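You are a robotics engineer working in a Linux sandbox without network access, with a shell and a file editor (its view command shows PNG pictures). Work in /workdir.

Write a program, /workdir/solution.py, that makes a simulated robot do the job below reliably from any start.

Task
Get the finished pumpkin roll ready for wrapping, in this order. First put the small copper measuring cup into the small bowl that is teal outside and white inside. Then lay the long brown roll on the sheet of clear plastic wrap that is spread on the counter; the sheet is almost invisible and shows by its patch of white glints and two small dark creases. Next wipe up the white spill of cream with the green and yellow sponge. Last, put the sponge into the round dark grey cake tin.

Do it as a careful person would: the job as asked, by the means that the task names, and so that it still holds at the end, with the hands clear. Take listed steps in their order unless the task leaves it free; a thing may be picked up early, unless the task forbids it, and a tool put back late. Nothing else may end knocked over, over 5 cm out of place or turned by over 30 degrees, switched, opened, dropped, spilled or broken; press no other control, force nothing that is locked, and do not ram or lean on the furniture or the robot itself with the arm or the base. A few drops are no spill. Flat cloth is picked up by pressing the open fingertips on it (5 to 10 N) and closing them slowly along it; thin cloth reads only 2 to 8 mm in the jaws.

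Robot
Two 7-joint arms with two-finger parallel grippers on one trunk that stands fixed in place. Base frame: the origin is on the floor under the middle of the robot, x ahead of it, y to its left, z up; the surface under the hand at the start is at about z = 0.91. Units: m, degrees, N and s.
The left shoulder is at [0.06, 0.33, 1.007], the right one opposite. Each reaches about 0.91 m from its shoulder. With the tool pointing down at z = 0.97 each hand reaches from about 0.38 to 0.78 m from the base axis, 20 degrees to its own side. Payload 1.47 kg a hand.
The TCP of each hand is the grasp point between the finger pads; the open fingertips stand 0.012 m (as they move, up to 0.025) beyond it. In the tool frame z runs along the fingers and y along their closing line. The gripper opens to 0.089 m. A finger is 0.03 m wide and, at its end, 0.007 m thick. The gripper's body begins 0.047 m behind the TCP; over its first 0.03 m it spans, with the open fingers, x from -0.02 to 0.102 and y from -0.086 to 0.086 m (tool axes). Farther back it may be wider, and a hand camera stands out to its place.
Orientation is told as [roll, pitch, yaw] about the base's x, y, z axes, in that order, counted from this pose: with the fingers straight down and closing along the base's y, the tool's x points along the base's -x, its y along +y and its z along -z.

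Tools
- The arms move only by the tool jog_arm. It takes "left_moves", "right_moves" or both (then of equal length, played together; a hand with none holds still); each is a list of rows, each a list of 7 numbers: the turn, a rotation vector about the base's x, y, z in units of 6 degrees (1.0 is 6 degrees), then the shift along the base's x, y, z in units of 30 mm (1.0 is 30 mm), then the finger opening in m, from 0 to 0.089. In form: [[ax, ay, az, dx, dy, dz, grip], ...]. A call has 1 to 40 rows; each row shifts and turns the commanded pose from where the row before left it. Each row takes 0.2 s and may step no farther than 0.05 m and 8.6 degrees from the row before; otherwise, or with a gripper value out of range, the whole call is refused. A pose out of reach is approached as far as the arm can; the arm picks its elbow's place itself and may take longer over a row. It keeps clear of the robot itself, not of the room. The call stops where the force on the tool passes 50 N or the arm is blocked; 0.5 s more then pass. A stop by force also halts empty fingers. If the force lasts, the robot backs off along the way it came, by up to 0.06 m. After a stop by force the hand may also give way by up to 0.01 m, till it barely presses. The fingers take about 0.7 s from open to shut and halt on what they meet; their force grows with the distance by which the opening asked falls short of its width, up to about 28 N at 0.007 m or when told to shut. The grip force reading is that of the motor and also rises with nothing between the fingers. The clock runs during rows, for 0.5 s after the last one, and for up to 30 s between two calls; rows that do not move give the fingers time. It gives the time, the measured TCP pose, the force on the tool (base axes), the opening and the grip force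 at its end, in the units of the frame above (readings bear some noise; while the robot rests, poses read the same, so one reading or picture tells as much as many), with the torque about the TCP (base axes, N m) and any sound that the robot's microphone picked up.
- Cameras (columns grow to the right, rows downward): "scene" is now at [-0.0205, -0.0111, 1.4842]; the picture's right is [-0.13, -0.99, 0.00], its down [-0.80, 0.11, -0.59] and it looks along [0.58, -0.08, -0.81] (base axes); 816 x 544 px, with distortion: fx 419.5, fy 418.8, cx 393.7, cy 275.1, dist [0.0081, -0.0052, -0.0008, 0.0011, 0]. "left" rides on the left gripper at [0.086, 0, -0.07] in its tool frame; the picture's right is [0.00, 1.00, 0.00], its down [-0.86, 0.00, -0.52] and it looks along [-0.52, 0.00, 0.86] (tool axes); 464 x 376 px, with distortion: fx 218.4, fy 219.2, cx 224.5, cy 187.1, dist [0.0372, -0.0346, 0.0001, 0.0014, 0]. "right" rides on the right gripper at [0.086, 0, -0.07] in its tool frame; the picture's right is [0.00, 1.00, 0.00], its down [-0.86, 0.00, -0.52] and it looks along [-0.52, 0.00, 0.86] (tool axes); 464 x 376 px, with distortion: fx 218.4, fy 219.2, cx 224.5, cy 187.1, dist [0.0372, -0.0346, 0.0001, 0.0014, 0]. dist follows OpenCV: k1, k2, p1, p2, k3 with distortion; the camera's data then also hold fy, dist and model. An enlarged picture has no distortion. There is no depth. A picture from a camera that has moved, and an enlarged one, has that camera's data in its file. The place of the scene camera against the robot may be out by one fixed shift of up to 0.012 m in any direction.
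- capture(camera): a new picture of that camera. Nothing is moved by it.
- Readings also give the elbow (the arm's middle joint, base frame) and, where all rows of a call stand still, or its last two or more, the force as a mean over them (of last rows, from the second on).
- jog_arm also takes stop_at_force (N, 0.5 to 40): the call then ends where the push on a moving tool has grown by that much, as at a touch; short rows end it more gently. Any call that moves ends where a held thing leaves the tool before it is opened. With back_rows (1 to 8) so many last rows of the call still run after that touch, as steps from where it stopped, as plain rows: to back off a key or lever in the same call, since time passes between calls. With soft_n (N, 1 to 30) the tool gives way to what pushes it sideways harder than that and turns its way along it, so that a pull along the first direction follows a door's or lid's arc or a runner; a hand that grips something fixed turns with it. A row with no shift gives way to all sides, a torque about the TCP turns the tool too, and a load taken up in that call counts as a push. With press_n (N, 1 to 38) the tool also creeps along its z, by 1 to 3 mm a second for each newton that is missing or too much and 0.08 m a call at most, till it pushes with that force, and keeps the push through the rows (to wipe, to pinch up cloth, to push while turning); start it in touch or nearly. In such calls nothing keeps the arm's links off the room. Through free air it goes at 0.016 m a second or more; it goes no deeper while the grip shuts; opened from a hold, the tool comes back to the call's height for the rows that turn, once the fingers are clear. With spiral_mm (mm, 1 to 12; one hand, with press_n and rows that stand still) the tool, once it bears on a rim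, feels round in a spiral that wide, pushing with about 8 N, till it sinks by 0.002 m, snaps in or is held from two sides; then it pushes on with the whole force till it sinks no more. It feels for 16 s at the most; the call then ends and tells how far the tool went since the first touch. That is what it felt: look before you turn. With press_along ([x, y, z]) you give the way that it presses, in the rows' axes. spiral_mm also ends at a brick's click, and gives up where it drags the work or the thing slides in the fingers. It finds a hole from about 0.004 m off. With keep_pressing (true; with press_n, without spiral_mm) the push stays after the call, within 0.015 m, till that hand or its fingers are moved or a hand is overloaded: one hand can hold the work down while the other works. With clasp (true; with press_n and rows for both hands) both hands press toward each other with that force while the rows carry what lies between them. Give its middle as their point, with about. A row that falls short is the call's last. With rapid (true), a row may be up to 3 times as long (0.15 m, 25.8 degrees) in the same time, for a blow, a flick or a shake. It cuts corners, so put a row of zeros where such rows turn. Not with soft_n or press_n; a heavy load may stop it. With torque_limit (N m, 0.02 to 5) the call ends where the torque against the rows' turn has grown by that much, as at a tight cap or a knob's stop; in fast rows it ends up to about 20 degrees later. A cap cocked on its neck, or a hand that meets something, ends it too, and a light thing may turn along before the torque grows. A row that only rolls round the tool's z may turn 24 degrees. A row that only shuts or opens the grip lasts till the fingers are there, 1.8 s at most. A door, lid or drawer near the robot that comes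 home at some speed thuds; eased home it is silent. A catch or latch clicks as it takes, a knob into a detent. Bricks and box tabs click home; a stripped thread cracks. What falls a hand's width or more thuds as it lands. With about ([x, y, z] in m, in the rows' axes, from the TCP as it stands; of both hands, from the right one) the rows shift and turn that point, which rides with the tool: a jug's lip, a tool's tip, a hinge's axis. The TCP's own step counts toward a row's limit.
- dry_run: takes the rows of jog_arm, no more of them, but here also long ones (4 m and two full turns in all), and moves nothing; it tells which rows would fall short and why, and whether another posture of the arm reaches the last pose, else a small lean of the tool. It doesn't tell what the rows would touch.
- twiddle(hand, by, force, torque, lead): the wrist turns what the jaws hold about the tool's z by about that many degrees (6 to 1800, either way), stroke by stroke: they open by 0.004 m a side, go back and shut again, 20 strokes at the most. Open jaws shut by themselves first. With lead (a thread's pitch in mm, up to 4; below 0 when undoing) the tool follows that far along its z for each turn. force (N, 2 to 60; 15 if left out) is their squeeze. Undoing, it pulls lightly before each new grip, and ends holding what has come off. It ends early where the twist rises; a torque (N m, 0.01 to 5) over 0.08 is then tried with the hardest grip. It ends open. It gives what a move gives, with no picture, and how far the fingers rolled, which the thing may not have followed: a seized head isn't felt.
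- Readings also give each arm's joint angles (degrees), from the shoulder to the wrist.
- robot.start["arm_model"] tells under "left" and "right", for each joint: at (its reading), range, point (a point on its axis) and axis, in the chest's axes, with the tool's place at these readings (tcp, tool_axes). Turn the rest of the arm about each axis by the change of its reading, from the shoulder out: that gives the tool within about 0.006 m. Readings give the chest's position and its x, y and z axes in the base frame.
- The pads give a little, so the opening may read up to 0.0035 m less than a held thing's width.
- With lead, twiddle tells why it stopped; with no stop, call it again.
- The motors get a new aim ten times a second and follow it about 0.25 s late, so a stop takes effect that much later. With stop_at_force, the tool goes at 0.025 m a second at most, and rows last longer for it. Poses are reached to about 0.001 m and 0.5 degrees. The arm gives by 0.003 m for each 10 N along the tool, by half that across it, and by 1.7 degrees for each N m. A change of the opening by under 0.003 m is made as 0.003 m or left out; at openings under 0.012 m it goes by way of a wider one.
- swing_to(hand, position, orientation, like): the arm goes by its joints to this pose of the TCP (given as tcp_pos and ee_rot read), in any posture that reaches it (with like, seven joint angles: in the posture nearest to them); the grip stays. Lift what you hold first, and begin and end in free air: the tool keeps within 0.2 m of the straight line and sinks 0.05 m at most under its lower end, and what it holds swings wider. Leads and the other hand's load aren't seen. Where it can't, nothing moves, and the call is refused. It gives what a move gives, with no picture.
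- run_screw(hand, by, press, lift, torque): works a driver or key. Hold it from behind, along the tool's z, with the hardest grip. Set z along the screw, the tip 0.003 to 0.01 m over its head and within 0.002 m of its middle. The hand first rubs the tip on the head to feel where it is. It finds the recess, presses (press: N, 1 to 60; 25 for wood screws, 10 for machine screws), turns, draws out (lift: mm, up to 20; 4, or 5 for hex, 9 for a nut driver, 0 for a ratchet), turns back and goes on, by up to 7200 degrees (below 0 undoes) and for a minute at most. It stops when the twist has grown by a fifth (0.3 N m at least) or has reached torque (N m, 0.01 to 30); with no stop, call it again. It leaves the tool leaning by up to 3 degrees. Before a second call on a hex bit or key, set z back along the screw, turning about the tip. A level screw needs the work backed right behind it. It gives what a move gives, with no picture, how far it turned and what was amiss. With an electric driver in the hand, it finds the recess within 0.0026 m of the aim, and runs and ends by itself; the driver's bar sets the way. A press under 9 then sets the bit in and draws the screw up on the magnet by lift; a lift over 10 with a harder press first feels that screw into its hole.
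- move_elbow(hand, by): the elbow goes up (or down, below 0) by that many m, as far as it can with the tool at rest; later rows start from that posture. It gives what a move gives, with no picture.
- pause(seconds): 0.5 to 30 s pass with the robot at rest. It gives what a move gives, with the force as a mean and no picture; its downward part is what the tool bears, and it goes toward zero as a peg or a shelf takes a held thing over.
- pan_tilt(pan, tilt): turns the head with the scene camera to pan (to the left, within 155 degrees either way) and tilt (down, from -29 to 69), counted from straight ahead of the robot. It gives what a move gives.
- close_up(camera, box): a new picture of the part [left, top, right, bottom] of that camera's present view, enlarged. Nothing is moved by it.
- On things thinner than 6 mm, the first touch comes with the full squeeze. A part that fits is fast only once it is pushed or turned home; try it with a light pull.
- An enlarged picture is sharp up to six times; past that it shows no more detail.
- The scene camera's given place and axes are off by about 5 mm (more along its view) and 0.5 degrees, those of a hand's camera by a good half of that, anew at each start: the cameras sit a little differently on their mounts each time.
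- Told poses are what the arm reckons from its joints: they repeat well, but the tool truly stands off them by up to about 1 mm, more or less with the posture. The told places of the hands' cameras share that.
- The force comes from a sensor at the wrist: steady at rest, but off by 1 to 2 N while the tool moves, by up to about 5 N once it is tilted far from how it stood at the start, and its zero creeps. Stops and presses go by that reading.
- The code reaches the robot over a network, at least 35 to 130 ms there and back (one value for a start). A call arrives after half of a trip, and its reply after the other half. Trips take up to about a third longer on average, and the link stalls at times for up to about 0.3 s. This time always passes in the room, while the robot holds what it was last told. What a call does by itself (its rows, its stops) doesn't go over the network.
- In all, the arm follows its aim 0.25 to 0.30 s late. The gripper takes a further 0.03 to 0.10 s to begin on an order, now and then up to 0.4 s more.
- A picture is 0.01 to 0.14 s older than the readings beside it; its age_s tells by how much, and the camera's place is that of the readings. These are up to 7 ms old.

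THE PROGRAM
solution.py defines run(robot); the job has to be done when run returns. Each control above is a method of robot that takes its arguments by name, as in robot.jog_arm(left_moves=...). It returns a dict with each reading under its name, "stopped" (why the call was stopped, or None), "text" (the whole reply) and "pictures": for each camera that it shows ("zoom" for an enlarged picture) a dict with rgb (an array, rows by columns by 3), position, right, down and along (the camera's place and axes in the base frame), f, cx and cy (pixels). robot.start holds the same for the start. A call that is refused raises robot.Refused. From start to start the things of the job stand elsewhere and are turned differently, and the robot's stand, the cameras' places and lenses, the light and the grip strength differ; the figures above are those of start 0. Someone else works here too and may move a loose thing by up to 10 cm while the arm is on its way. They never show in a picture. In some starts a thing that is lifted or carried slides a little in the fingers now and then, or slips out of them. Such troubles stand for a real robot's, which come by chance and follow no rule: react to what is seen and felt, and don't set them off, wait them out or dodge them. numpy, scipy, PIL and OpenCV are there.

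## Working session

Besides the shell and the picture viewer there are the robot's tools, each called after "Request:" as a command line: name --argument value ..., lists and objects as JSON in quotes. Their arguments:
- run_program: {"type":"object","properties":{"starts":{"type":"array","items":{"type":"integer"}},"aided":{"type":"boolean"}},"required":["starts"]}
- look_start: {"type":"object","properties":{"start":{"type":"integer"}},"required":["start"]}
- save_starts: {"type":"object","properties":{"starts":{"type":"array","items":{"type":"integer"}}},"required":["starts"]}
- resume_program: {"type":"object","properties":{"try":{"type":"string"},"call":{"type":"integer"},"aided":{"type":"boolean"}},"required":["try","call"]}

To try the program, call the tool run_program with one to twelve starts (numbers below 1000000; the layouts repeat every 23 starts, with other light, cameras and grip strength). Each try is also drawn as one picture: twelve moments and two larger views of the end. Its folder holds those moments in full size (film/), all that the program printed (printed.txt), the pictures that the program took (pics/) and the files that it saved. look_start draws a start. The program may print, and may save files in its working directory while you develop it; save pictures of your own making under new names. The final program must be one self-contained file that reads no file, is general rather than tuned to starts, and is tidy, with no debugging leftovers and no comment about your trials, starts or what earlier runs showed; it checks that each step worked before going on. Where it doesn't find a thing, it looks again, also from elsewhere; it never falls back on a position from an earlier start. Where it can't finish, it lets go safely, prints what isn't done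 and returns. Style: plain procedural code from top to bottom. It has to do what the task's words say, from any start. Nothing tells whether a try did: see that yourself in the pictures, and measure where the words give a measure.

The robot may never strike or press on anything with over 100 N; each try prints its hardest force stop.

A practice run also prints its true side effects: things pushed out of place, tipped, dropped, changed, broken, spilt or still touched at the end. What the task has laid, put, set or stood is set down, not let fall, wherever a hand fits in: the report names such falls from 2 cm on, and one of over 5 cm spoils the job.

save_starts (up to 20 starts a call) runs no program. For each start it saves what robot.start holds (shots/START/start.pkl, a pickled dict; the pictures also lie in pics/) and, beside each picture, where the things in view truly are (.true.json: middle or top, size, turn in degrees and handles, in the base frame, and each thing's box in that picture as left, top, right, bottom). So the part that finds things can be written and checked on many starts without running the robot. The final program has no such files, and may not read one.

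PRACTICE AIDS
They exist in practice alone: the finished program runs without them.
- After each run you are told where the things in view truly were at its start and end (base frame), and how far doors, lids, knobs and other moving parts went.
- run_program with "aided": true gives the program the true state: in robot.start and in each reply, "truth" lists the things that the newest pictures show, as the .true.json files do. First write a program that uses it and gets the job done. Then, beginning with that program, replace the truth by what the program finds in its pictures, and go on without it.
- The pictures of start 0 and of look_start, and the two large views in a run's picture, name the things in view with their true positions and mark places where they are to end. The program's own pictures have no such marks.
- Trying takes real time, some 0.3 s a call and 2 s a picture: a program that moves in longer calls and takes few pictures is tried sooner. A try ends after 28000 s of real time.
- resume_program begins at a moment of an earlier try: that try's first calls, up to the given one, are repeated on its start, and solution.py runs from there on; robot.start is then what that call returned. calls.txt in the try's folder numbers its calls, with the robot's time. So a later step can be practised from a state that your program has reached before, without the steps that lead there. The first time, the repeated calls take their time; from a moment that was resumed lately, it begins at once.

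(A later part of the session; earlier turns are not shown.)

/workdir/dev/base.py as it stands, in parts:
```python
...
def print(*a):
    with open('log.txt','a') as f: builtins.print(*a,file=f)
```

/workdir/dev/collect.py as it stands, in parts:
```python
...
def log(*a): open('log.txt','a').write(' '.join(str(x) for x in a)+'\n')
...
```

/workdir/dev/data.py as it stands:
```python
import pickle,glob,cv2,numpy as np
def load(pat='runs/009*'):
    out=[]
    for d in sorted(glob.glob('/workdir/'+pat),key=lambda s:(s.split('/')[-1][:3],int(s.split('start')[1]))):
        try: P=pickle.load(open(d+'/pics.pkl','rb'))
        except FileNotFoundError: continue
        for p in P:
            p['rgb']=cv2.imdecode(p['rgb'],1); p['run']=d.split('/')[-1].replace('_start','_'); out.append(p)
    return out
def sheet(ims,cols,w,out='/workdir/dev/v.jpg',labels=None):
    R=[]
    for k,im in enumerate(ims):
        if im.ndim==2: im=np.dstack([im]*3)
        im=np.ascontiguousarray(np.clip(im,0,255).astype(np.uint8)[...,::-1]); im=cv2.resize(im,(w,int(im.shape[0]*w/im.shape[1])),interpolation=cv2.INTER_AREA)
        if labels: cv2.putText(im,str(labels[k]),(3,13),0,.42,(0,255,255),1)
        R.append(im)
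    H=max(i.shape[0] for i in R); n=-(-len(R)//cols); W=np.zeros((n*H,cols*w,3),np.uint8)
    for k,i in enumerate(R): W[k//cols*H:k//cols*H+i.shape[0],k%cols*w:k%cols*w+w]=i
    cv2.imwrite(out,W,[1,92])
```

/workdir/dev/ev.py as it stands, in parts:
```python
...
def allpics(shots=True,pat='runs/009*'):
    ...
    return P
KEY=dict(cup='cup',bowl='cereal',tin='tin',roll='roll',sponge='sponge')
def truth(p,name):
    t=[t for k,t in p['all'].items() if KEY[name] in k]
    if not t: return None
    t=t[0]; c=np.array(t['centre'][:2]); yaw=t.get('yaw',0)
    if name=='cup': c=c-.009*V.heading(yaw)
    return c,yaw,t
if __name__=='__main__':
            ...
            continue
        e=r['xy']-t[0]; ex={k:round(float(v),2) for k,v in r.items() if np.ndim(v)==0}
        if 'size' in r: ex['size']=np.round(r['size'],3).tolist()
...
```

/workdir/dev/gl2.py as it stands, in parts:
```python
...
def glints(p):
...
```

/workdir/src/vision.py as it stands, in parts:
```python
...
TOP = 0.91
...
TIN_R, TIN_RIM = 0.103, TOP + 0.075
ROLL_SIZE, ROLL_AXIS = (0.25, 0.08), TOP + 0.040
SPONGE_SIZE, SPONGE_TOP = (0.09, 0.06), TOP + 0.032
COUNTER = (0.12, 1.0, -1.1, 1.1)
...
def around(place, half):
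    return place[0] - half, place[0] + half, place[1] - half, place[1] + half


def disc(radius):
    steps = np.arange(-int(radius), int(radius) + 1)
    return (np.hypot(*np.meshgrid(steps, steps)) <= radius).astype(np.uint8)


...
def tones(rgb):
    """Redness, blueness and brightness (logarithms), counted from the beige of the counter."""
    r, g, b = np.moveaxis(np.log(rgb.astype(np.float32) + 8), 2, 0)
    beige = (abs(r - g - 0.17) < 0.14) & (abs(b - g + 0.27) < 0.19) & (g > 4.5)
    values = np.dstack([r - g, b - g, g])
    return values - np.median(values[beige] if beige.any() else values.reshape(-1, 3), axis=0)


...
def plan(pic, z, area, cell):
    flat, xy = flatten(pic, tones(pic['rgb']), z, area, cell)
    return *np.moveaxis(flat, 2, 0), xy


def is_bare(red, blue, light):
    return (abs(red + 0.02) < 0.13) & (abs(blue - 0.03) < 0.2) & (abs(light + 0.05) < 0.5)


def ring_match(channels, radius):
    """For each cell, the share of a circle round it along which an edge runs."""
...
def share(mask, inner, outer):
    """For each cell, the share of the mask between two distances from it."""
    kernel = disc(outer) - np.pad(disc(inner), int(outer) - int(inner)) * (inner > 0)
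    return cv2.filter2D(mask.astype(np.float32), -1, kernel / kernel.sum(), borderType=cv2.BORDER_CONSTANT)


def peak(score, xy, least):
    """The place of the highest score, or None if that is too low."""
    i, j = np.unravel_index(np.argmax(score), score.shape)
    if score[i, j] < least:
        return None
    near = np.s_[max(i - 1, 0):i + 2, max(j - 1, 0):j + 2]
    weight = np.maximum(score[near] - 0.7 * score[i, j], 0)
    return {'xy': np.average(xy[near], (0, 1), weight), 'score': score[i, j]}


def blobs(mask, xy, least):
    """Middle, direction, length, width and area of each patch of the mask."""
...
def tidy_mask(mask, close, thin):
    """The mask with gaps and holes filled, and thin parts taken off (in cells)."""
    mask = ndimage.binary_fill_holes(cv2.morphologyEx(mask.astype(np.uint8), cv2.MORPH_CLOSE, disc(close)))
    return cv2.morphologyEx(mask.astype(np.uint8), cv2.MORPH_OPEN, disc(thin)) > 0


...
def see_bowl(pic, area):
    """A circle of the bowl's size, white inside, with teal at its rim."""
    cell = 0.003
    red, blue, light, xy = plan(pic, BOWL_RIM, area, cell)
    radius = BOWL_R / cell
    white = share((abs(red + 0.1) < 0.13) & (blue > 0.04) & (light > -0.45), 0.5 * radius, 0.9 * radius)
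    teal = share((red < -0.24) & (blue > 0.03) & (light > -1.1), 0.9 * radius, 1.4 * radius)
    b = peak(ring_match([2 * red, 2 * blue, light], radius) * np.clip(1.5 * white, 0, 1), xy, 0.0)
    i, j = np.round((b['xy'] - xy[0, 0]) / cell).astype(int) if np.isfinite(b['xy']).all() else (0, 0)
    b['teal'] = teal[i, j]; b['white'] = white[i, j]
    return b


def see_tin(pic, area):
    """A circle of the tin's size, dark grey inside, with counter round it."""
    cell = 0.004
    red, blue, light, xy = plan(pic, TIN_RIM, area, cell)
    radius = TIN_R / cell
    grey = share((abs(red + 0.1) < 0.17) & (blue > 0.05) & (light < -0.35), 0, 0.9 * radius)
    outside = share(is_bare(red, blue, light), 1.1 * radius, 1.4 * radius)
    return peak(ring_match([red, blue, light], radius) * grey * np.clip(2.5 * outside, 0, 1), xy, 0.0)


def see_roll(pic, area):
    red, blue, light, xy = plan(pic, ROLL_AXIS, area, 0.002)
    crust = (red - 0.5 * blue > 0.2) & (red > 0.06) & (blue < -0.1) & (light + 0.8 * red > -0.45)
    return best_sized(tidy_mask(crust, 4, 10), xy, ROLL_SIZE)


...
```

```bash
cd /workdir/src; python - <<'E'
s=open('vision.py').read()
s=s.replace("beige = (abs(r - g - 0.17) < 0.14) & (abs(b - g + 0.27) < 0.19) & (g > 4.5)","beige = (abs(r - g - 0.14) < 0.15) & (abs(b - g + 0.21) < 0.16) & (g > 4.5)")
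s=s.replace("    if score[i, j] < least:\n","    if score[i, j] <= least:\n")
a=s.index("    b = peak(ring_match([2 * red"); b=s.index("def see_tin")
s=s[:a]+'''    score = ring_match([2 * red, 2 * blue, light], radius) * np.clip(1.5 * white, 0, 1)
    return peak(score * np.clip(0.65 + 5 * teal, 0, 1), xy, 0.1)


'''+s[b:]
s=s.replace("np.clip(2.5 * outside, 0, 1), xy, 0.0)","np.clip(2.5 * outside, 0, 1), xy, 0.1)")
s=s.replace("ROLL_SIZE, ROLL_AXIS = (0.25, 0.08), TOP + 0.040","ROLL_SIZE, ROLL_AXIS = (0.26, 0.088), TOP + 0.048")
s=s.replace("crust = (red - 0.5 * blue > 0.2) & (red > 0.06) & (blue < -0.1)","crust = (red - 0.5 * blue > 0.22) & (red > 0.06) & (blue < -0.12)")
s+='''

def see_spill(pic, area):
    """A sharply edged patch that is whiter than the bare counter round it."""
    cell = 0.002
    red, blue, light, xy = plan(pic, TOP, area, cell)
    white = cv2.medianBlur(np.nan_to_num(blue - red + 0.5 * light), 5)
    bare = is_bare(red, blue, light)
    excess = white - cv2.morphologyEx(np.maximum(white, -0.1), cv2.MORPH_OPEN, np.ones((45, 45)))
    best = None
    for level in (0.06, 0.1, 0.16, 0.26):
        for blob in blobs(tidy_mask(excess > level, 1, 4), xy, 0.0012):
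            if blob['size'][0] > min(0.14, 2.2 * blob['size'][1]) or blob['area'] < 0.62 * np.prod(blob['size']):
                continue
            grown = [cv2.dilate(blob['mask'].astype(np.uint8), disc(n)) > 0 for n in (2, 4, 10)]
            core = [cv2.erode(blob['mask'].astype(np.uint8), disc(n)) > 0 for n in (2, 4)]
            inner, outer = white[core[0] & ~core[1]], white[grown[1] & ~grown[0]]
            step = np.percentile(inner, 25) - np.percentile(outer, 75)
            rough = np.std(cv2.Laplacian(np.nan_to_num(light), -1)[core[1]])
            blob['step'] = step; blob['rough'] = rough; blob['sd'] = np.std(white[core[0]]); blob['bare'] = bare[grown[2] & ~grown[0]].mean()
            blob['score'] = step / (step + 2 * blob['sd'] + 0.03) * blob['bare'] if step > 0 else 0
            if best is None or blob['score'] > best['score']:
                best = blob
    return best


def see_glints(pic):
    """Places of the small white glints on the bare counter in an enlarged picture."""
    rgb = pic['rgb']
    gleam = np.log((rgb[..., 2] + 8.0) / (cv2.medianBlur(rgb, 9)[..., 2] + 8.0))
    bare = is_bare(*np.moveaxis(tones(cv2.medianBlur(rgb, 5)), 2, 0))
    bare = cv2.erode(bare.astype(np.uint8), np.ones((13, 13))) > 0
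    if not bare.any():
        return np.zeros((0, 2))
    labels, count = ndimage.label(bare & (gleam > max(0.1, 6.7 * np.median(abs(gleam[bare])))))
    v, u = np.reshape(ndimage.center_of_mass(bare, labels, range(1, count + 1)), (-1, 2)).T
    rays = pic['along'] + np.outer(u - pic['cx'], pic['right']) / pic['f'] + np.outer(v - pic['cy'], pic['down']) / pic['f']
    return (pic['position'] + rays * (TOP - pic['position'][2]) / rays[:, 2:])[:, :2]


def glint_patch(glints):
    """The largest patch that is strewn with glints."""
    cell = 0.01
    rows, columns = np.arange(COUNTER[0], COUNTER[1], cell), np.arange(COUNTER[2], COUNTER[3], cell)
    strewn = np.histogram2d(*glints.T, [rows, columns])[0] > 0
    xy = np.dstack(np.meshgrid(rows[1:], columns[1:], indexing='ij')) - cell / 2
    strewn &= share(strewn, 0, 4) > 0.07
    return max(blobs(tidy_mask(strewn, 5, 2), xy, 0.004), key=lambda blob: blob['area'], default=None)
'''
open('vision.py','w').write(s)
E
cd ../dev; python - <<'E'
s=open('ev.py').read()
s=s.replace("sponge='sponge')","sponge='sponge',spill='roll')").replace("    return c,yaw,t","    if name=='spill': c=c+[-.035,.14]\n    return c,yaw,t")
s=s.replace("round(float(v),2)","round(float(v),3)")
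open('ev.py','w').write(s)
E
for n in spill tin bowl; do echo == $n; python ev.py $n 2>&1 | cut -c1-220; done
```

```text
== spill
good 205 bad 55 miss [] t 0.5502448925605187
own looks
   009_1 left spill [1. 6.] {'yaw': -90.0, 'area': 0.004, 'step': 0.488, 'rough': 0.018, 'sd': 0.016, 'bare': 1.0, 'score': 0.887, 'size': [0.08, 0.062]}
   009_2 left spill [ 3. 11.] {'yaw': -90.0, 'area': 0.004, 'step': 0.561, 'rough': 0.018, 'sd': 0.015, 'bare': 1.0, 'score': 0.905, 'size': [0.082, 0.062]}
   009_5 right spill [ 1. 11.] {'yaw': -90.0, 'area': 0.003, 'step': 0.307, 'rough': 0.009, 'sd': 0.015, 'bare': 1.0, 'score': 0.838, 'size': [0.078, 0.058]}
   009_6 left spill [1. 9.] {'yaw': -90.0, 'area': 0.004, 'step': 0.409, 'rough': 0.012, 'sd': 0.014, 'bare': 1.0, 'score': 0.875, 'size': [0.078, 0.062]}
   009_8 left spill [6. 9.] {'yaw': -90.0, 'area': 0.004, 'step': 0.404, 'rough': 0.026, 'sd': 0.015, 'bare': 1.0, 'score': 0.87, 'size': [0.078, 0.06]}
   009_10 left spill [6.6 7.2] {'yaw': -26.565, 'area': 0.004, 'step': 0.506, 'rough': 0.009, 'sd': 0.02, 'bare': 1.0, 'score': 0.879, 'size': [0.073, 0.068]}
   009_12 left spill [-1.   3.6] {'yaw': -82.569, 'area': 0.005, 'step': 0.49, 'rough': 0.015, 'sd': 0.016, 'bare': 1.0, 'score': 0.886, 'size': [0.093, 0.067]}
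   009_14 left spill [ 1. 10.] {'yaw': -90.0, 'area': 0.004, 'step': 0.513, 'rough': 0.017, 'sd': 0.016, 'bare': 1.0, 'score': 0.893, 'size': [0.08, 0.062]}
   009_17 right spill [4.5 5.6] {'yaw': -81.87, 'area': 0.004, 'step': 0.32, 'rough': 0.011, 'sd': 0.014, 'bare': 1.0, 'score': 0.846, 'size': [0.09, 0.064]}
   009_20 left spill [1. 9.] {'yaw': -90.0, 'area': 0.004, 'step': 0.49, 'rough': 0.02, 'sd': 0.017, 'bare': 1.0, 'score': 0.886, 'size': [0.082, 0.062]}
lowest
   009_17 right cup [2. 2.] {'yaw': 45.0, 'area': 0.001, 'step': 0.327, 'rough': 0.029, 'sd': 0.017, 'bare': 0.298, 'score': 0.249, 'size': [0.047, 0.039]}
   009_12 right bowl [12. 29.] {'yaw': -26.565, 'area': 0.001, 'step': 0.422, 'rough': 0.01, 'sd': 0.015, 'bare': 0.544, 'score': 0.477, 'size': [0.054, 0.033]}
   009_20 right bowl [ 4. 34.] {'yaw': -26.565, 'area': 0.002, 'step': 0.42, 'rough': 0.008, 'sd': 0.014, 'bare': 0.549, 'score': 0.482, 'size': [0.058, 0.035]}
   009_20 right cup [ 2. 26.] {'yaw': -90.0, 'area': 0.003, 'step': 0.355, 'rough': 0.006, 'sd': 0.013, 'bare': 0.562, 'score': 0.486, 'size': [0.068, 0.06]}
   009_14 right bowl [14. 14.] {'yaw': -63.435, 'area': 0.002, 'step': 0.459, 'rough': 0.025, 'sd': 0.018, 'bare': 0.569, 'score': 0.498, 'size': [0.062, 0.04]}
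   009_10 right cup [11.4  2.8] {'yaw': -15.524, 'area': 0.002, 'step': 0.362, 'rough': 0.026, 'sd': 0.009, 'bare': 0.605, 'score': 0.534, 'size': [0.068, 0.047]}
   009_1 right bowl [12.7  6. ] {'yaw': -59.931, 'area': 0.003, 'step': 0.44, 'rough': 0.009, 'sd': 0.015, 'bare': 0.62, 'score': 0.545, 'size': [0.08, 0.051]}
   009_17 right wrap [-3.   6.6] {'yaw': -74.055, 'area': 0.003, 'step': 0.359, 'rough': 0.013, 'sd': 0.012, 'bare': 0.627, 'score': 0.546, 'size': [0.086, 0.046]}
worst
   009_20 right bowl [ 4. 34.] {'yaw': -26.565, 'area': 0.002, 'step': 0.42, 'rough': 0.008, 'sd': 0.014, 'bare': 0.549, 'score': 0.482, 'size': [0.058, 0.035]}
   009_12 right bowl [12. 29.] {'yaw': -26.565, 'area': 0.001, 'step': 0.422, 'rough': 0.01, 'sd': 0.015, 'bare': 0.544, 'score': 0.477, 'size': [0.054, 0.033]}
   009_20 right cup [ 2. 26.] {'yaw': -90.0, 'area': 0.003, 'step': 0.355, 'rough': 0.006, 'sd': 0.013, 'bare': 0.562, 'score': 0.486, 'size': [0.068, 0.06]}
   009_2 right bowl [ 6.4 23.8] {'yaw': -26.565, 'area': 0.002, 'step': 0.458, 'rough': 0.011, 'sd': 0.014, 'bare': 0.648, 'score': 0.575, 'size': [0.061, 0.042]}
bad
   s29 scene start [0.86 0.84] {'yaw': -71.565, 'area': 0.002, 'step': 0.138, 'rough': 0.007, 'sd': 0.006, 'bare': 1.0, 'score': 0.768, 'size': [0.048, 0.04]} True
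   s36 left start [0.61 0.69] {'yaw': -82.405, 'area': 0.001, 'step': 0.138, 'rough': 0.003, 'sd': 0.006, 'bare': 0.989, 'score': 0.758, 'size': [0.05, 0.041]} True
   s28 left start [ 0.33 -0.03] {'yaw': -73.301, 'area': 0.006, 'step': 0.235, 'rough': 0.058, 'sd': 0.016, 'bare': 0.946, 'score': 0.75, 'size': [0.099, 0.069]} False
   009_1 left sponge [0.27 0.1 ] {'yaw': -7.431, 'area': 0.006, 'step': 0.257, 'rough': 0.064, 'sd': 0.022, 'bare': 0.966, 'score': 0.748, 'size': [0.104, 0.068]} False
   009_2 left sponge [0.29 0.26] {'yaw': -23.962, 'area': 0.007, 'step': 0.229, 'rough': 0.088, 'sd': 0.018, 'bare': 0.963, 'score': 0.748, 'size': [0.103, 0.07]} True
   s18 scene start [0.87 0.62] {'yaw': 14.036, 'area': 0.001, 'step': 0.119, 'rough': 0.009, 'sd': 0.006, 'bare': 1.0, 'score': 0.743, 'size': [0.049, 0.03]} True
   s16 scene start [0.84 0.64] {'yaw': 11.31, 'area': 0.001, 'step': 0.118, 'rough': 0.012, 'sd': 0.006, 'bare': 0.999, 'score': 0.74, 'size': [0.048, 0.03]} True
   s5 left start [ 0.33 -0.03] {'yaw': -73.301, 'area': 0.007, 'step': 0.229, 'rough': 0.101, 'sd': 0.016, 'bare': 0.932, 'score': 0.733, 'size': [0.104, 0.071]} False
   009_20 left sponge [0.27 0.23] {'yaw': -15.255, 'area': 0.006, 'step': 0.244, 'rough': 0.06, 'sd': 0.019, 'bare': 0.937, 'score': 0.731, 'size': [0.101, 0.07]} False
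   s19 scene start [0.87 0.58] {'yaw': 14.036, 'area': 0.001, 'step': 0.114, 'rough': 0.015, 'sd': 0.007, 'bare': 0.999, 'score': 0.723, 'size': [0.051, 0.031]} True
   s17 left start [0.55 0.15] {'yaw': 11.31, 'area': 0.001, 'step': 0.094, 'rough': 0.027, 'sd': 0.007, 'bare': 0.989, 'score': 0.668, 'size': [0.055, 0.031]} False
   009_17 left survey [0.53 0.45] {'yaw': 7.125, 'area': 0.001, 'step': 0.112, 'rough': 0.021, 'sd': 0.013, 'bare': 0.985, 'score': 0.656, 'size': [0.052, 0.034]} False
== tin
good 112 bad 100 miss [] t 0.08169686152384831
own looks
   009_1 left tin [ 7.  -1.2] {'score': 0.892}
   009_2 left tin [-1.  2.] {'score': 0.968}
   009_5 right tin [-2.2 -0. ] {'score': 0.966}
   009_6 left tin [-0.1  0.1] {'score': 0.977}
   009_8 left tin [0.  5.9] {'score': 0.978}
   009_10 left tin [ 2.8 -2.8] {'score': 0.963}
   009_12 left tin [-1. -1.] {'score': 0.979}
   009_14 left tin [1.1 2.1] {'score': 0.926}
   009_17 right tin [-0.9  3.9] {'score': 0.975}
   009_20 left tin [-0. -2.] {'score': 0.98}
lowest
   009_10 left sponge [-20.9 -26.9] {'score': 0.131}
   009_6 left sponge [ -8.4 -24. ] {'score': 0.193}
   009_17 right sponge [-21.2  20. ] {'score': 0.201}
   009_17 right spill [ -5.2 -24.2] {'score': 0.236}
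   009_20 left sponge [ -8.  -22.1] {'score': 0.343}
   009_5 right sponge [-21.5   3.9] {'score': 0.351}
   s4 left start [-1.1 -2.5] {'score': 0.424}
   009_2 left spill [-1.   1.6] {'score': 0.455}
worst
   009_10 left sponge [-20.9 -26.9] {'score': 0.131}
   009_17 right sponge [-21.2  20. ] {'score': 0.201}
   009_6 left sponge [ -8.4 -24. ] {'score': 0.193}
   009_17 right spill [ -5.2 -24.2] {'score': 0.236}
bad
   s5 scene start [ 0.46 -0.05] {'score': 0.547} True
   s28 scene start [ 0.47 -0.04] {'score': 0.542} True
   009_12 left spill [0.39 0.28] {'score': 0.521} False
   s12 left start [0.42 0.32] {'score': 0.49} True
   s11 right start [0.47 0.14] {'score': 0.443} True
   s8 left start [0.42 0.37] {'score': 0.43} True
   s21 left start [0.44 0.42] {'score': 0.428} True
   009_5 left survey [ 0.52 -0.01] {'score': 0.426} True
   s29 left start [0.44 0.34] {'score': 0.407} True
   s13 right start [ 0.77 -0.41] {'score': 0.377} False
   s36 right start [ 0.77 -0.41] {'score': 0.372} False
   s32 right start [0.47 0.15] {'score': 0.363} True
== bowl
good 112 bad 123 miss [] t 0.11638017159241897
own looks
   009_1 right bowl [-5.2 -1.6] {'score': 0.612}
   009_2 right bowl [-0.9  2.3] {'score': 0.61}
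   009_5 right bowl [-1.   2.8] {'score': 0.612}
   009_6 right bowl [-2.   4.7] {'score': 0.619}
   009_8 right bowl [6.7 0.2] {'score': 0.6}
   009_10 right bowl [10.1  3.8] {'score': 0.568}
   009_12 right bowl [4.1 3.9] {'score': 0.598}
   009_14 right bowl [-2.1 -2.2] {'score': 0.614}
   009_17 right bowl [2.3 0.2] {'score': 0.601}
   009_20 right bowl [3.7 4. ] {'score': 0.597}
lowest
   009_6 right cup [-7.9 -6.6] {'score': 0.207}
   s37 left start [-7.6 -2. ] {'score': 0.242}
   009_2 right survey [-1.2  5.1] {'score': 0.246}
   s29 left start [-13.6   1.4] {'score': 0.257}
   s15 right start [ 6.9 -6.8] {'score': 0.271}
   s8 left start [-1.8 -0.2] {'score': 0.292}
   s23 left start [-5.1 -1.9] {'score': 0.302}
   s24 left start [-4.9 -5.1] {'score': 0.322}
worst
   009_10 scene survey [31.5 -7.9] {'score': 0.812}
   s10 scene start [31.5 -7.8] {'score': 0.815}
   s23 scene start [ 28.4 -14. ] {'score': 0.836}
   s24 scene start [ 25.5 -14.2] {'score': 0.861}
bad
   s27 scene start [ 0.74 -0.44] {'score': 0.892} True
   s0 scene start [ 0.72 -0.28] {'score': 0.848} True
   s20 left start [0.69 0.17] {'score': 0.339} False
   s14 left start [0.67 0.17] {'score': 0.305} False
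   s0 left start [0.68 0.16] {'score': 0.298} False
   s38 left start [0.7  0.18] {'score': 0.295} False
   s15 left start [0.68 0.16] {'score': 0.294} False
   s31 left start [0.7  0.23] {'score': 0.29} False
   s4 left start [0.68 0.18] {'score': 0.287} False
   s5 left start [ 0.72 -0.13] {'score': 0.287} False
   s7 left start [0.69 0.17] {'score': 0.284} False
   s1 left start [0.67 0.16] {'score': 0.283} False
```

```bash
cd /workdir/dev; cat > t4.py <<'E'
from ev import *
P=allpics(False); ims=[];lab=[]
for p in P:
    if p['tag'] not in('wrapz','surveyz'): continue
    w=[t for k,t in p['all'].items() if 'wrap' in k][0]; W=np.array(w['own_corners'])[:,:2]; c=np.array(w['centre'][:2])
    g=V.see_glints(p); b=V.glint_patch(g)
    v=np.zeros((300,300,3),np.uint8); px=lambda q:np.c_[(c[1]-q[:,1])*500+150,(c[0]-q[:,0])*500+150].astype(np.int32)
    if b:
        for q in px(b['points']): cv2.circle(v,(int(q[0]),int(q[1])),2,(0,70,0),-1)
        print(p['run'],p['tag'],p['rgb'].shape,len(g),np.round((b['xy']-c)*1e3),np.round((b['points'].mean(0)-c)*1e3),round(b['yaw']),b['size'].round(2),round(b['area'],3))
    for q in px(g): cv2.circle(v,(int(q[0]),int(q[1])),1,(255,255,255),-1)
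    cv2.polylines(v,[px(W)],True,(255,0,0),1); ims.append(v); lab.append(p['run']+p['tag'])
print(w)
sheet(ims,6,300,labels=lab)
E
python t4.py
```

```text
009_1 surveyz (380, 464, 3) 924 [-10. -14.] [-0. -1.] 0 [0.43 0.4 ] 0.124
009_1 wrapz (380, 464, 3) 1099 [-43.   1.] [-24.  -0.] -11 [0.41 0.39] 0.116
009_2 surveyz (380, 464, 3) 797 [  2. -11.] [1. 1.] 9 [0.41 0.38] 0.115
009_2 wrapz (380, 464, 3) 888 [-28.  10.] [-18.   1.] -23 [0.42 0.37] 0.109
009_5 surveyz (380, 464, 3) 91 [  6. 124.] [  7. 125.] 4 [0.2  0.07] 0.01
009_5 wrapz (380, 464, 3) 317 [-6. 15.] [4. 7.] -3 [0.38 0.32] 0.092
009_6 surveyz (380, 464, 3) 880 [ -0. -15.] [3. 5.] 6 [0.41 0.4 ] 0.124
009_6 wrapz (380, 464, 3) 1073 [-38.  -9.] [-19.  -2.] -4 [0.4 0.4] 0.114
009_8 surveyz (380, 464, 3) 695 [ 13. -17.] [12. -7.] -81 [0.4  0.39] 0.114
009_8 wrapz (380, 464, 3) 743 [-33. -10.] [-11.  -6.] -3 [0.39 0.38] 0.104
009_10 surveyz (380, 464, 3) 199 [10.  6.] [17. -0.] 0 [0.37 0.32] 0.091
009_10 wrapz (380, 464, 3) 334 [-3. 11.] [ 5. -0.] 82 [0.34 0.34] 0.086
009_12 surveyz (380, 464, 3) 638 [  3. -10.] [ 3. -2.] 9 [0.4  0.38] 0.108
009_12 wrapz (380, 464, 3) 782 [-30.   4.] [-9.  8.] -9 [0.39 0.38] 0.101
009_14 surveyz (380, 464, 3) 383 [0. 6.] [-2. -2.] 0 [0.37 0.32] 0.095
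009_14 wrapz (380, 464, 3) 547 [-17.   2.] [-8. -4.] -13 [0.36 0.34] 0.093
009_17 surveyz (380, 464, 3) 238 [157. 375.] [149. 381.] -72 [0.24 0.15] 0.023
009_17 wrapz (380, 464, 3) 949 [ 0. -4.] [10.  7.] 45 [0.41 0.4 ] 0.121
009_20 surveyz (380, 464, 3) 698 [5. 2.] [-0. 10.] 7 [0.4  0.38] 0.112
009_20 wrapz (380, 464, 3) 834 [-27.  20.] [-11.  11.] -9 [0.38 0.37] 0.105
{'name': 'plastic wrap sheet', 'centre': [0.425, -0.396, 0.91], 'corners': [[0.605, -0.545, 0.91], [0.605, -0.32, 0.91], [0.245, -0.245, 0.91], [0.3, -0.543, 0.915]], 'top_z': 0.917, 'own_corners': [[0.245, -0.245, 0.91], [0.312, -0.495, 0.91], [0.605, -0.545, 0.91], [0.536, -0.327, 0.91]], 'lies_open': 0.96}
```

View /workdir/dev/v.jpg

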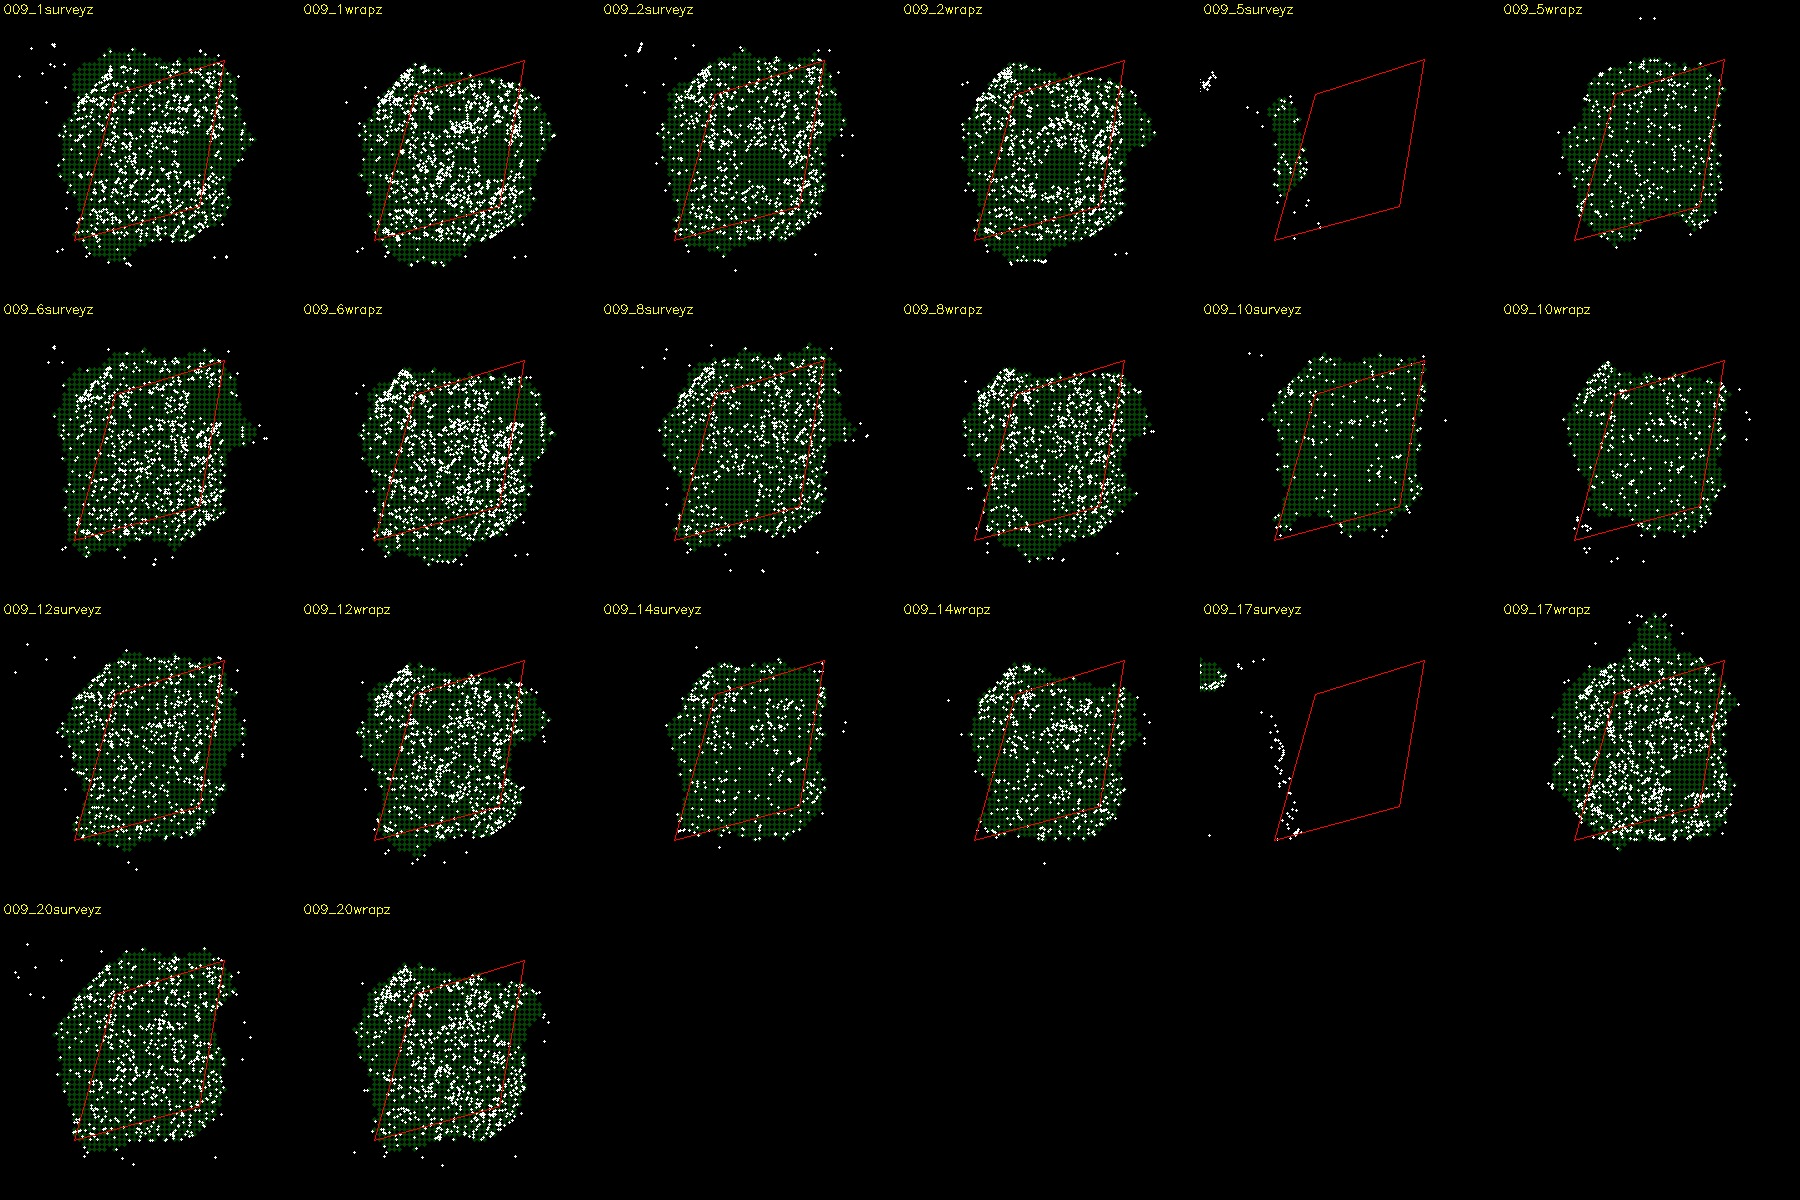

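```bash
cd /workdir/dev; cat > t5.py <<'E'
from ev import *
P=allpics(False); ims=[];lab=[]
for p in P:
    if p['tag']=='bowl':
        ims.append(cv2.resize(p['rgb'][205:305,100:350],None,fx=3,fy=3,interpolation=cv2.INTER_CUBIC)); lab.append(p['run']+' cx%.1f cy%.1f f%.0f'%(p['cx'],p['cy'],p['f']))
sheet(ims[:8],2,750,labels=lab)
E
python t5.py
```

```text
(no output)
```

View /workdir/dev/v.jpg

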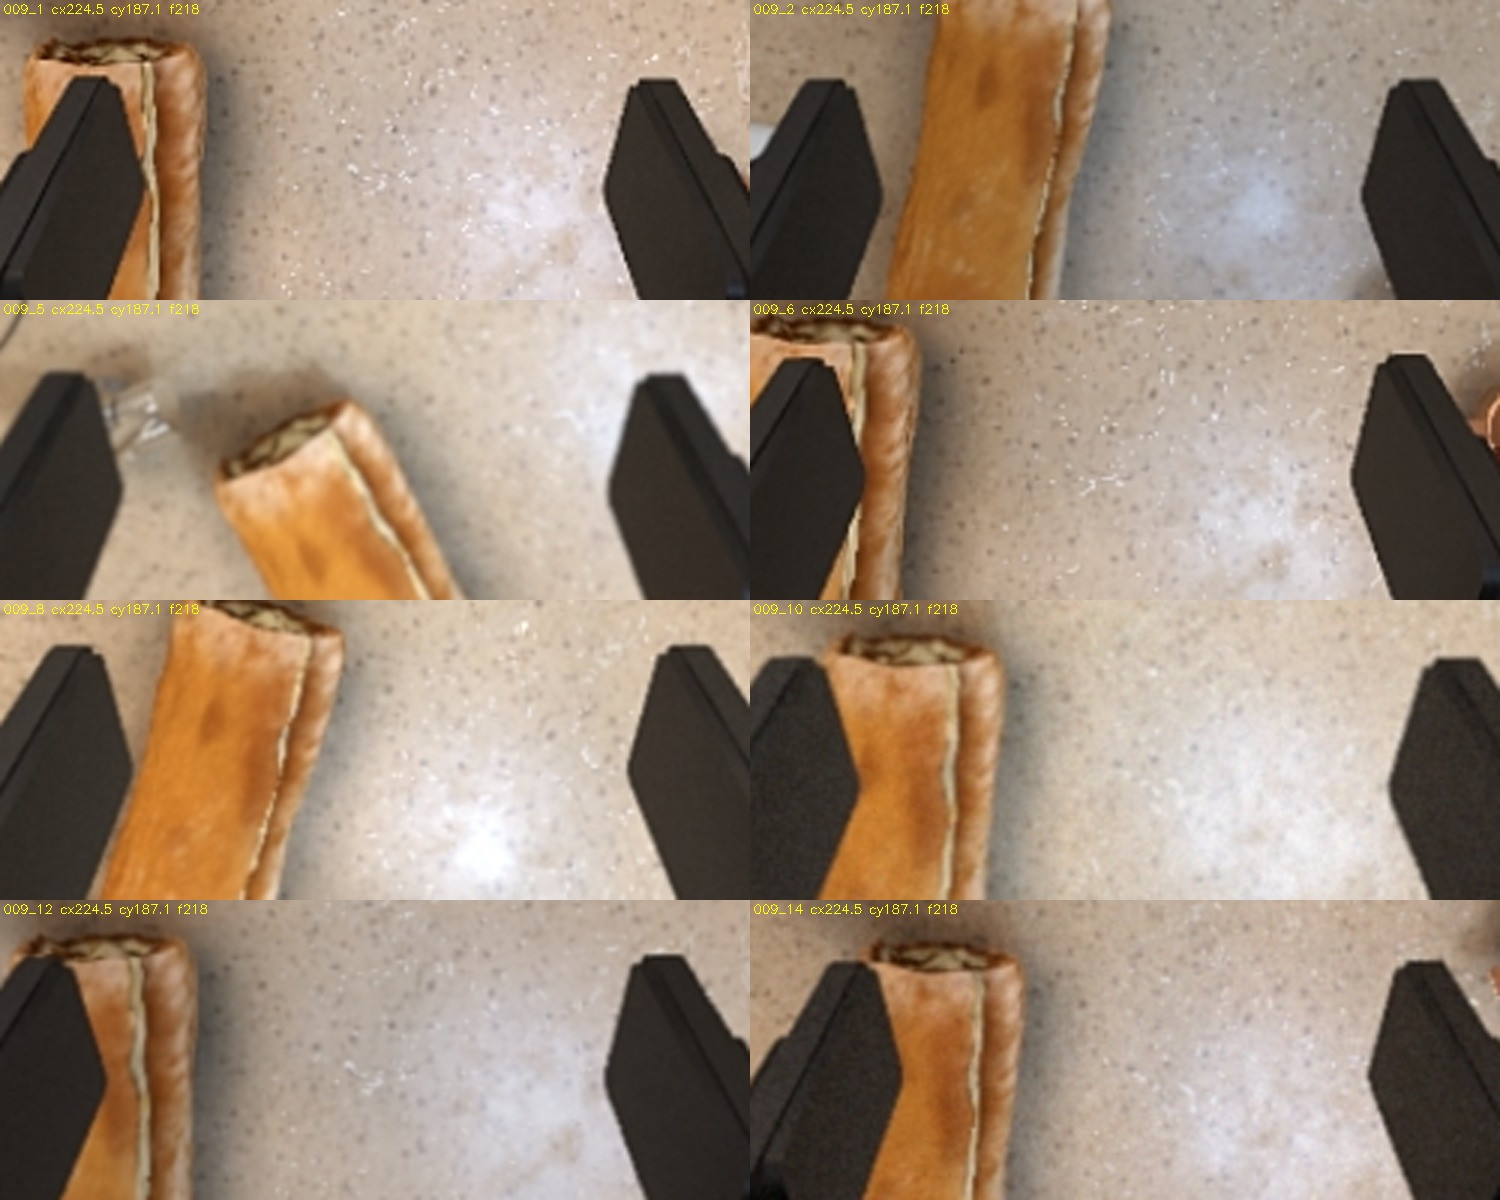

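```bash
cd /workdir/dev; cat > t6.py <<'E'
from ev import *
P=allpics(False)
def side(pic):
    row,mid=int(pic['cy']+.33*pic['f']),int(pic['cx'])
    grey=np.log(pic['rgb'][row-18:row+18].mean(2)+20.)
    slope=cv2.Sobel(cv2.GaussianBlur(grey,(5,5),1),-1,1,0)
    l=mid-110+slope[:,mid-110:mid-58].argmax(1); r=mid+58+slope[:,mid+58:mid+110].argmin(1)
    m=(l+r)/2-pic['cx']
    return np.median(m)*.12/pic['f']*1e3, m.std()
for run in dict.fromkeys(p['run'] for p in P):
    Q=[p for p in P if p['run']==run and p['cam']=='right']
    s=side([p for p in Q if p['tag']=='bowl'][0]); out=[]
    for p in Q:
        if p['tag'] in('cup','bowl'):
            c=truth(p,p['tag'])[0]; r=getattr(V,'see_'+p['tag'])(p,V.around(c,.15)); out.append(round((r['xy']-c)@p['right'][:2]*1e3,1))
    print(run,np.round(s,2),out,[round(side(p)[0],1) for p in Q if 'dist' in p])
E
python t6.py
```

```text
009_1 [0.   0.33] [np.float64(0.3), np.float64(0.3), np.float64(-0.5)] [np.float64(-0.3), np.float64(-0.3), np.float64(-0.3), np.float64(-0.3), np.float64(0.0), np.float64(-0.3)]
009_2 [-0.55  0.21] [np.float64(-2.6), np.float64(-1.9), np.float64(-2.9)] [np.float64(-0.5), np.float64(-0.5), np.float64(-0.5), np.float64(-0.5), np.float64(-0.5), np.float64(-0.5)]
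009_5 [-1.65  0.22] [np.float64(-0.9), np.float64(-0.8), np.float64(-2.5)] [np.float64(-1.6), np.float64(-1.9), np.float64(-1.9), np.float64(-1.9), np.float64(-1.6), np.float64(-1.9), np.float64(-1.8), np.float64(-1.6), np.float64(-1.4)]
009_6 [-3.16  0.32] [np.float64(-1.5), np.float64(-1.8), np.float64(-3.7)] [np.float64(-3.2), np.float64(-3.2), np.float64(-3.3), np.float64(-3.0), np.float64(-3.2), np.float64(-3.0)]
009_8 [0.82 0.25] [np.float64(1.7), np.float64(0.9), np.float64(1.9)] [np.float64(0.8), np.float64(1.1), np.float64(6.3), np.float64(0.8), np.float64(0.8), np.float64(1.1)]
009_10 [0.   0.21] [np.float64(-2.5), np.float64(-1.2), np.float64(-1.4)] [np.float64(0.0), np.float64(-0.3), np.float64(3.8), np.float64(-0.3), np.float64(0.0), np.float64(0.0)]
009_12 [-3.57  0.38] [np.float64(-1.7), np.float64(-3.2), np.float64(-2.8)] [np.float64(-3.6), np.float64(-3.6), np.float64(-3.8), np.float64(-3.8), np.float64(-3.6), np.float64(-3.6)]
009_14 [1.92 0.24] [np.float64(2.8), np.float64(2.0), np.float64(2.4)] [np.float64(1.9), np.float64(1.9), np.float64(1.9), np.float64(1.9), np.float64(1.9), np.float64(1.9)]
009_17 [-2.2   0.16] [np.float64(0.0), np.float64(-0.6), np.float64(-1.2)] [np.float64(-2.2), np.float64(-2.2), np.float64(-2.2), np.float64(-2.2), np.float64(-2.2), np.float64(-2.2), np.float64(-2.2), np.float64(4.1), np.float64(-2.2)]
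009_20 [-1.65  0.29] [np.float64(-2.2), np.float64(-1.7), np.float64(-2.9)] [np.float64(-1.6), np.float64(-1.6), np.float64(-1.9), np.float64(-1.6), np.float64(-1.6), np.float64(-1.6)]
```

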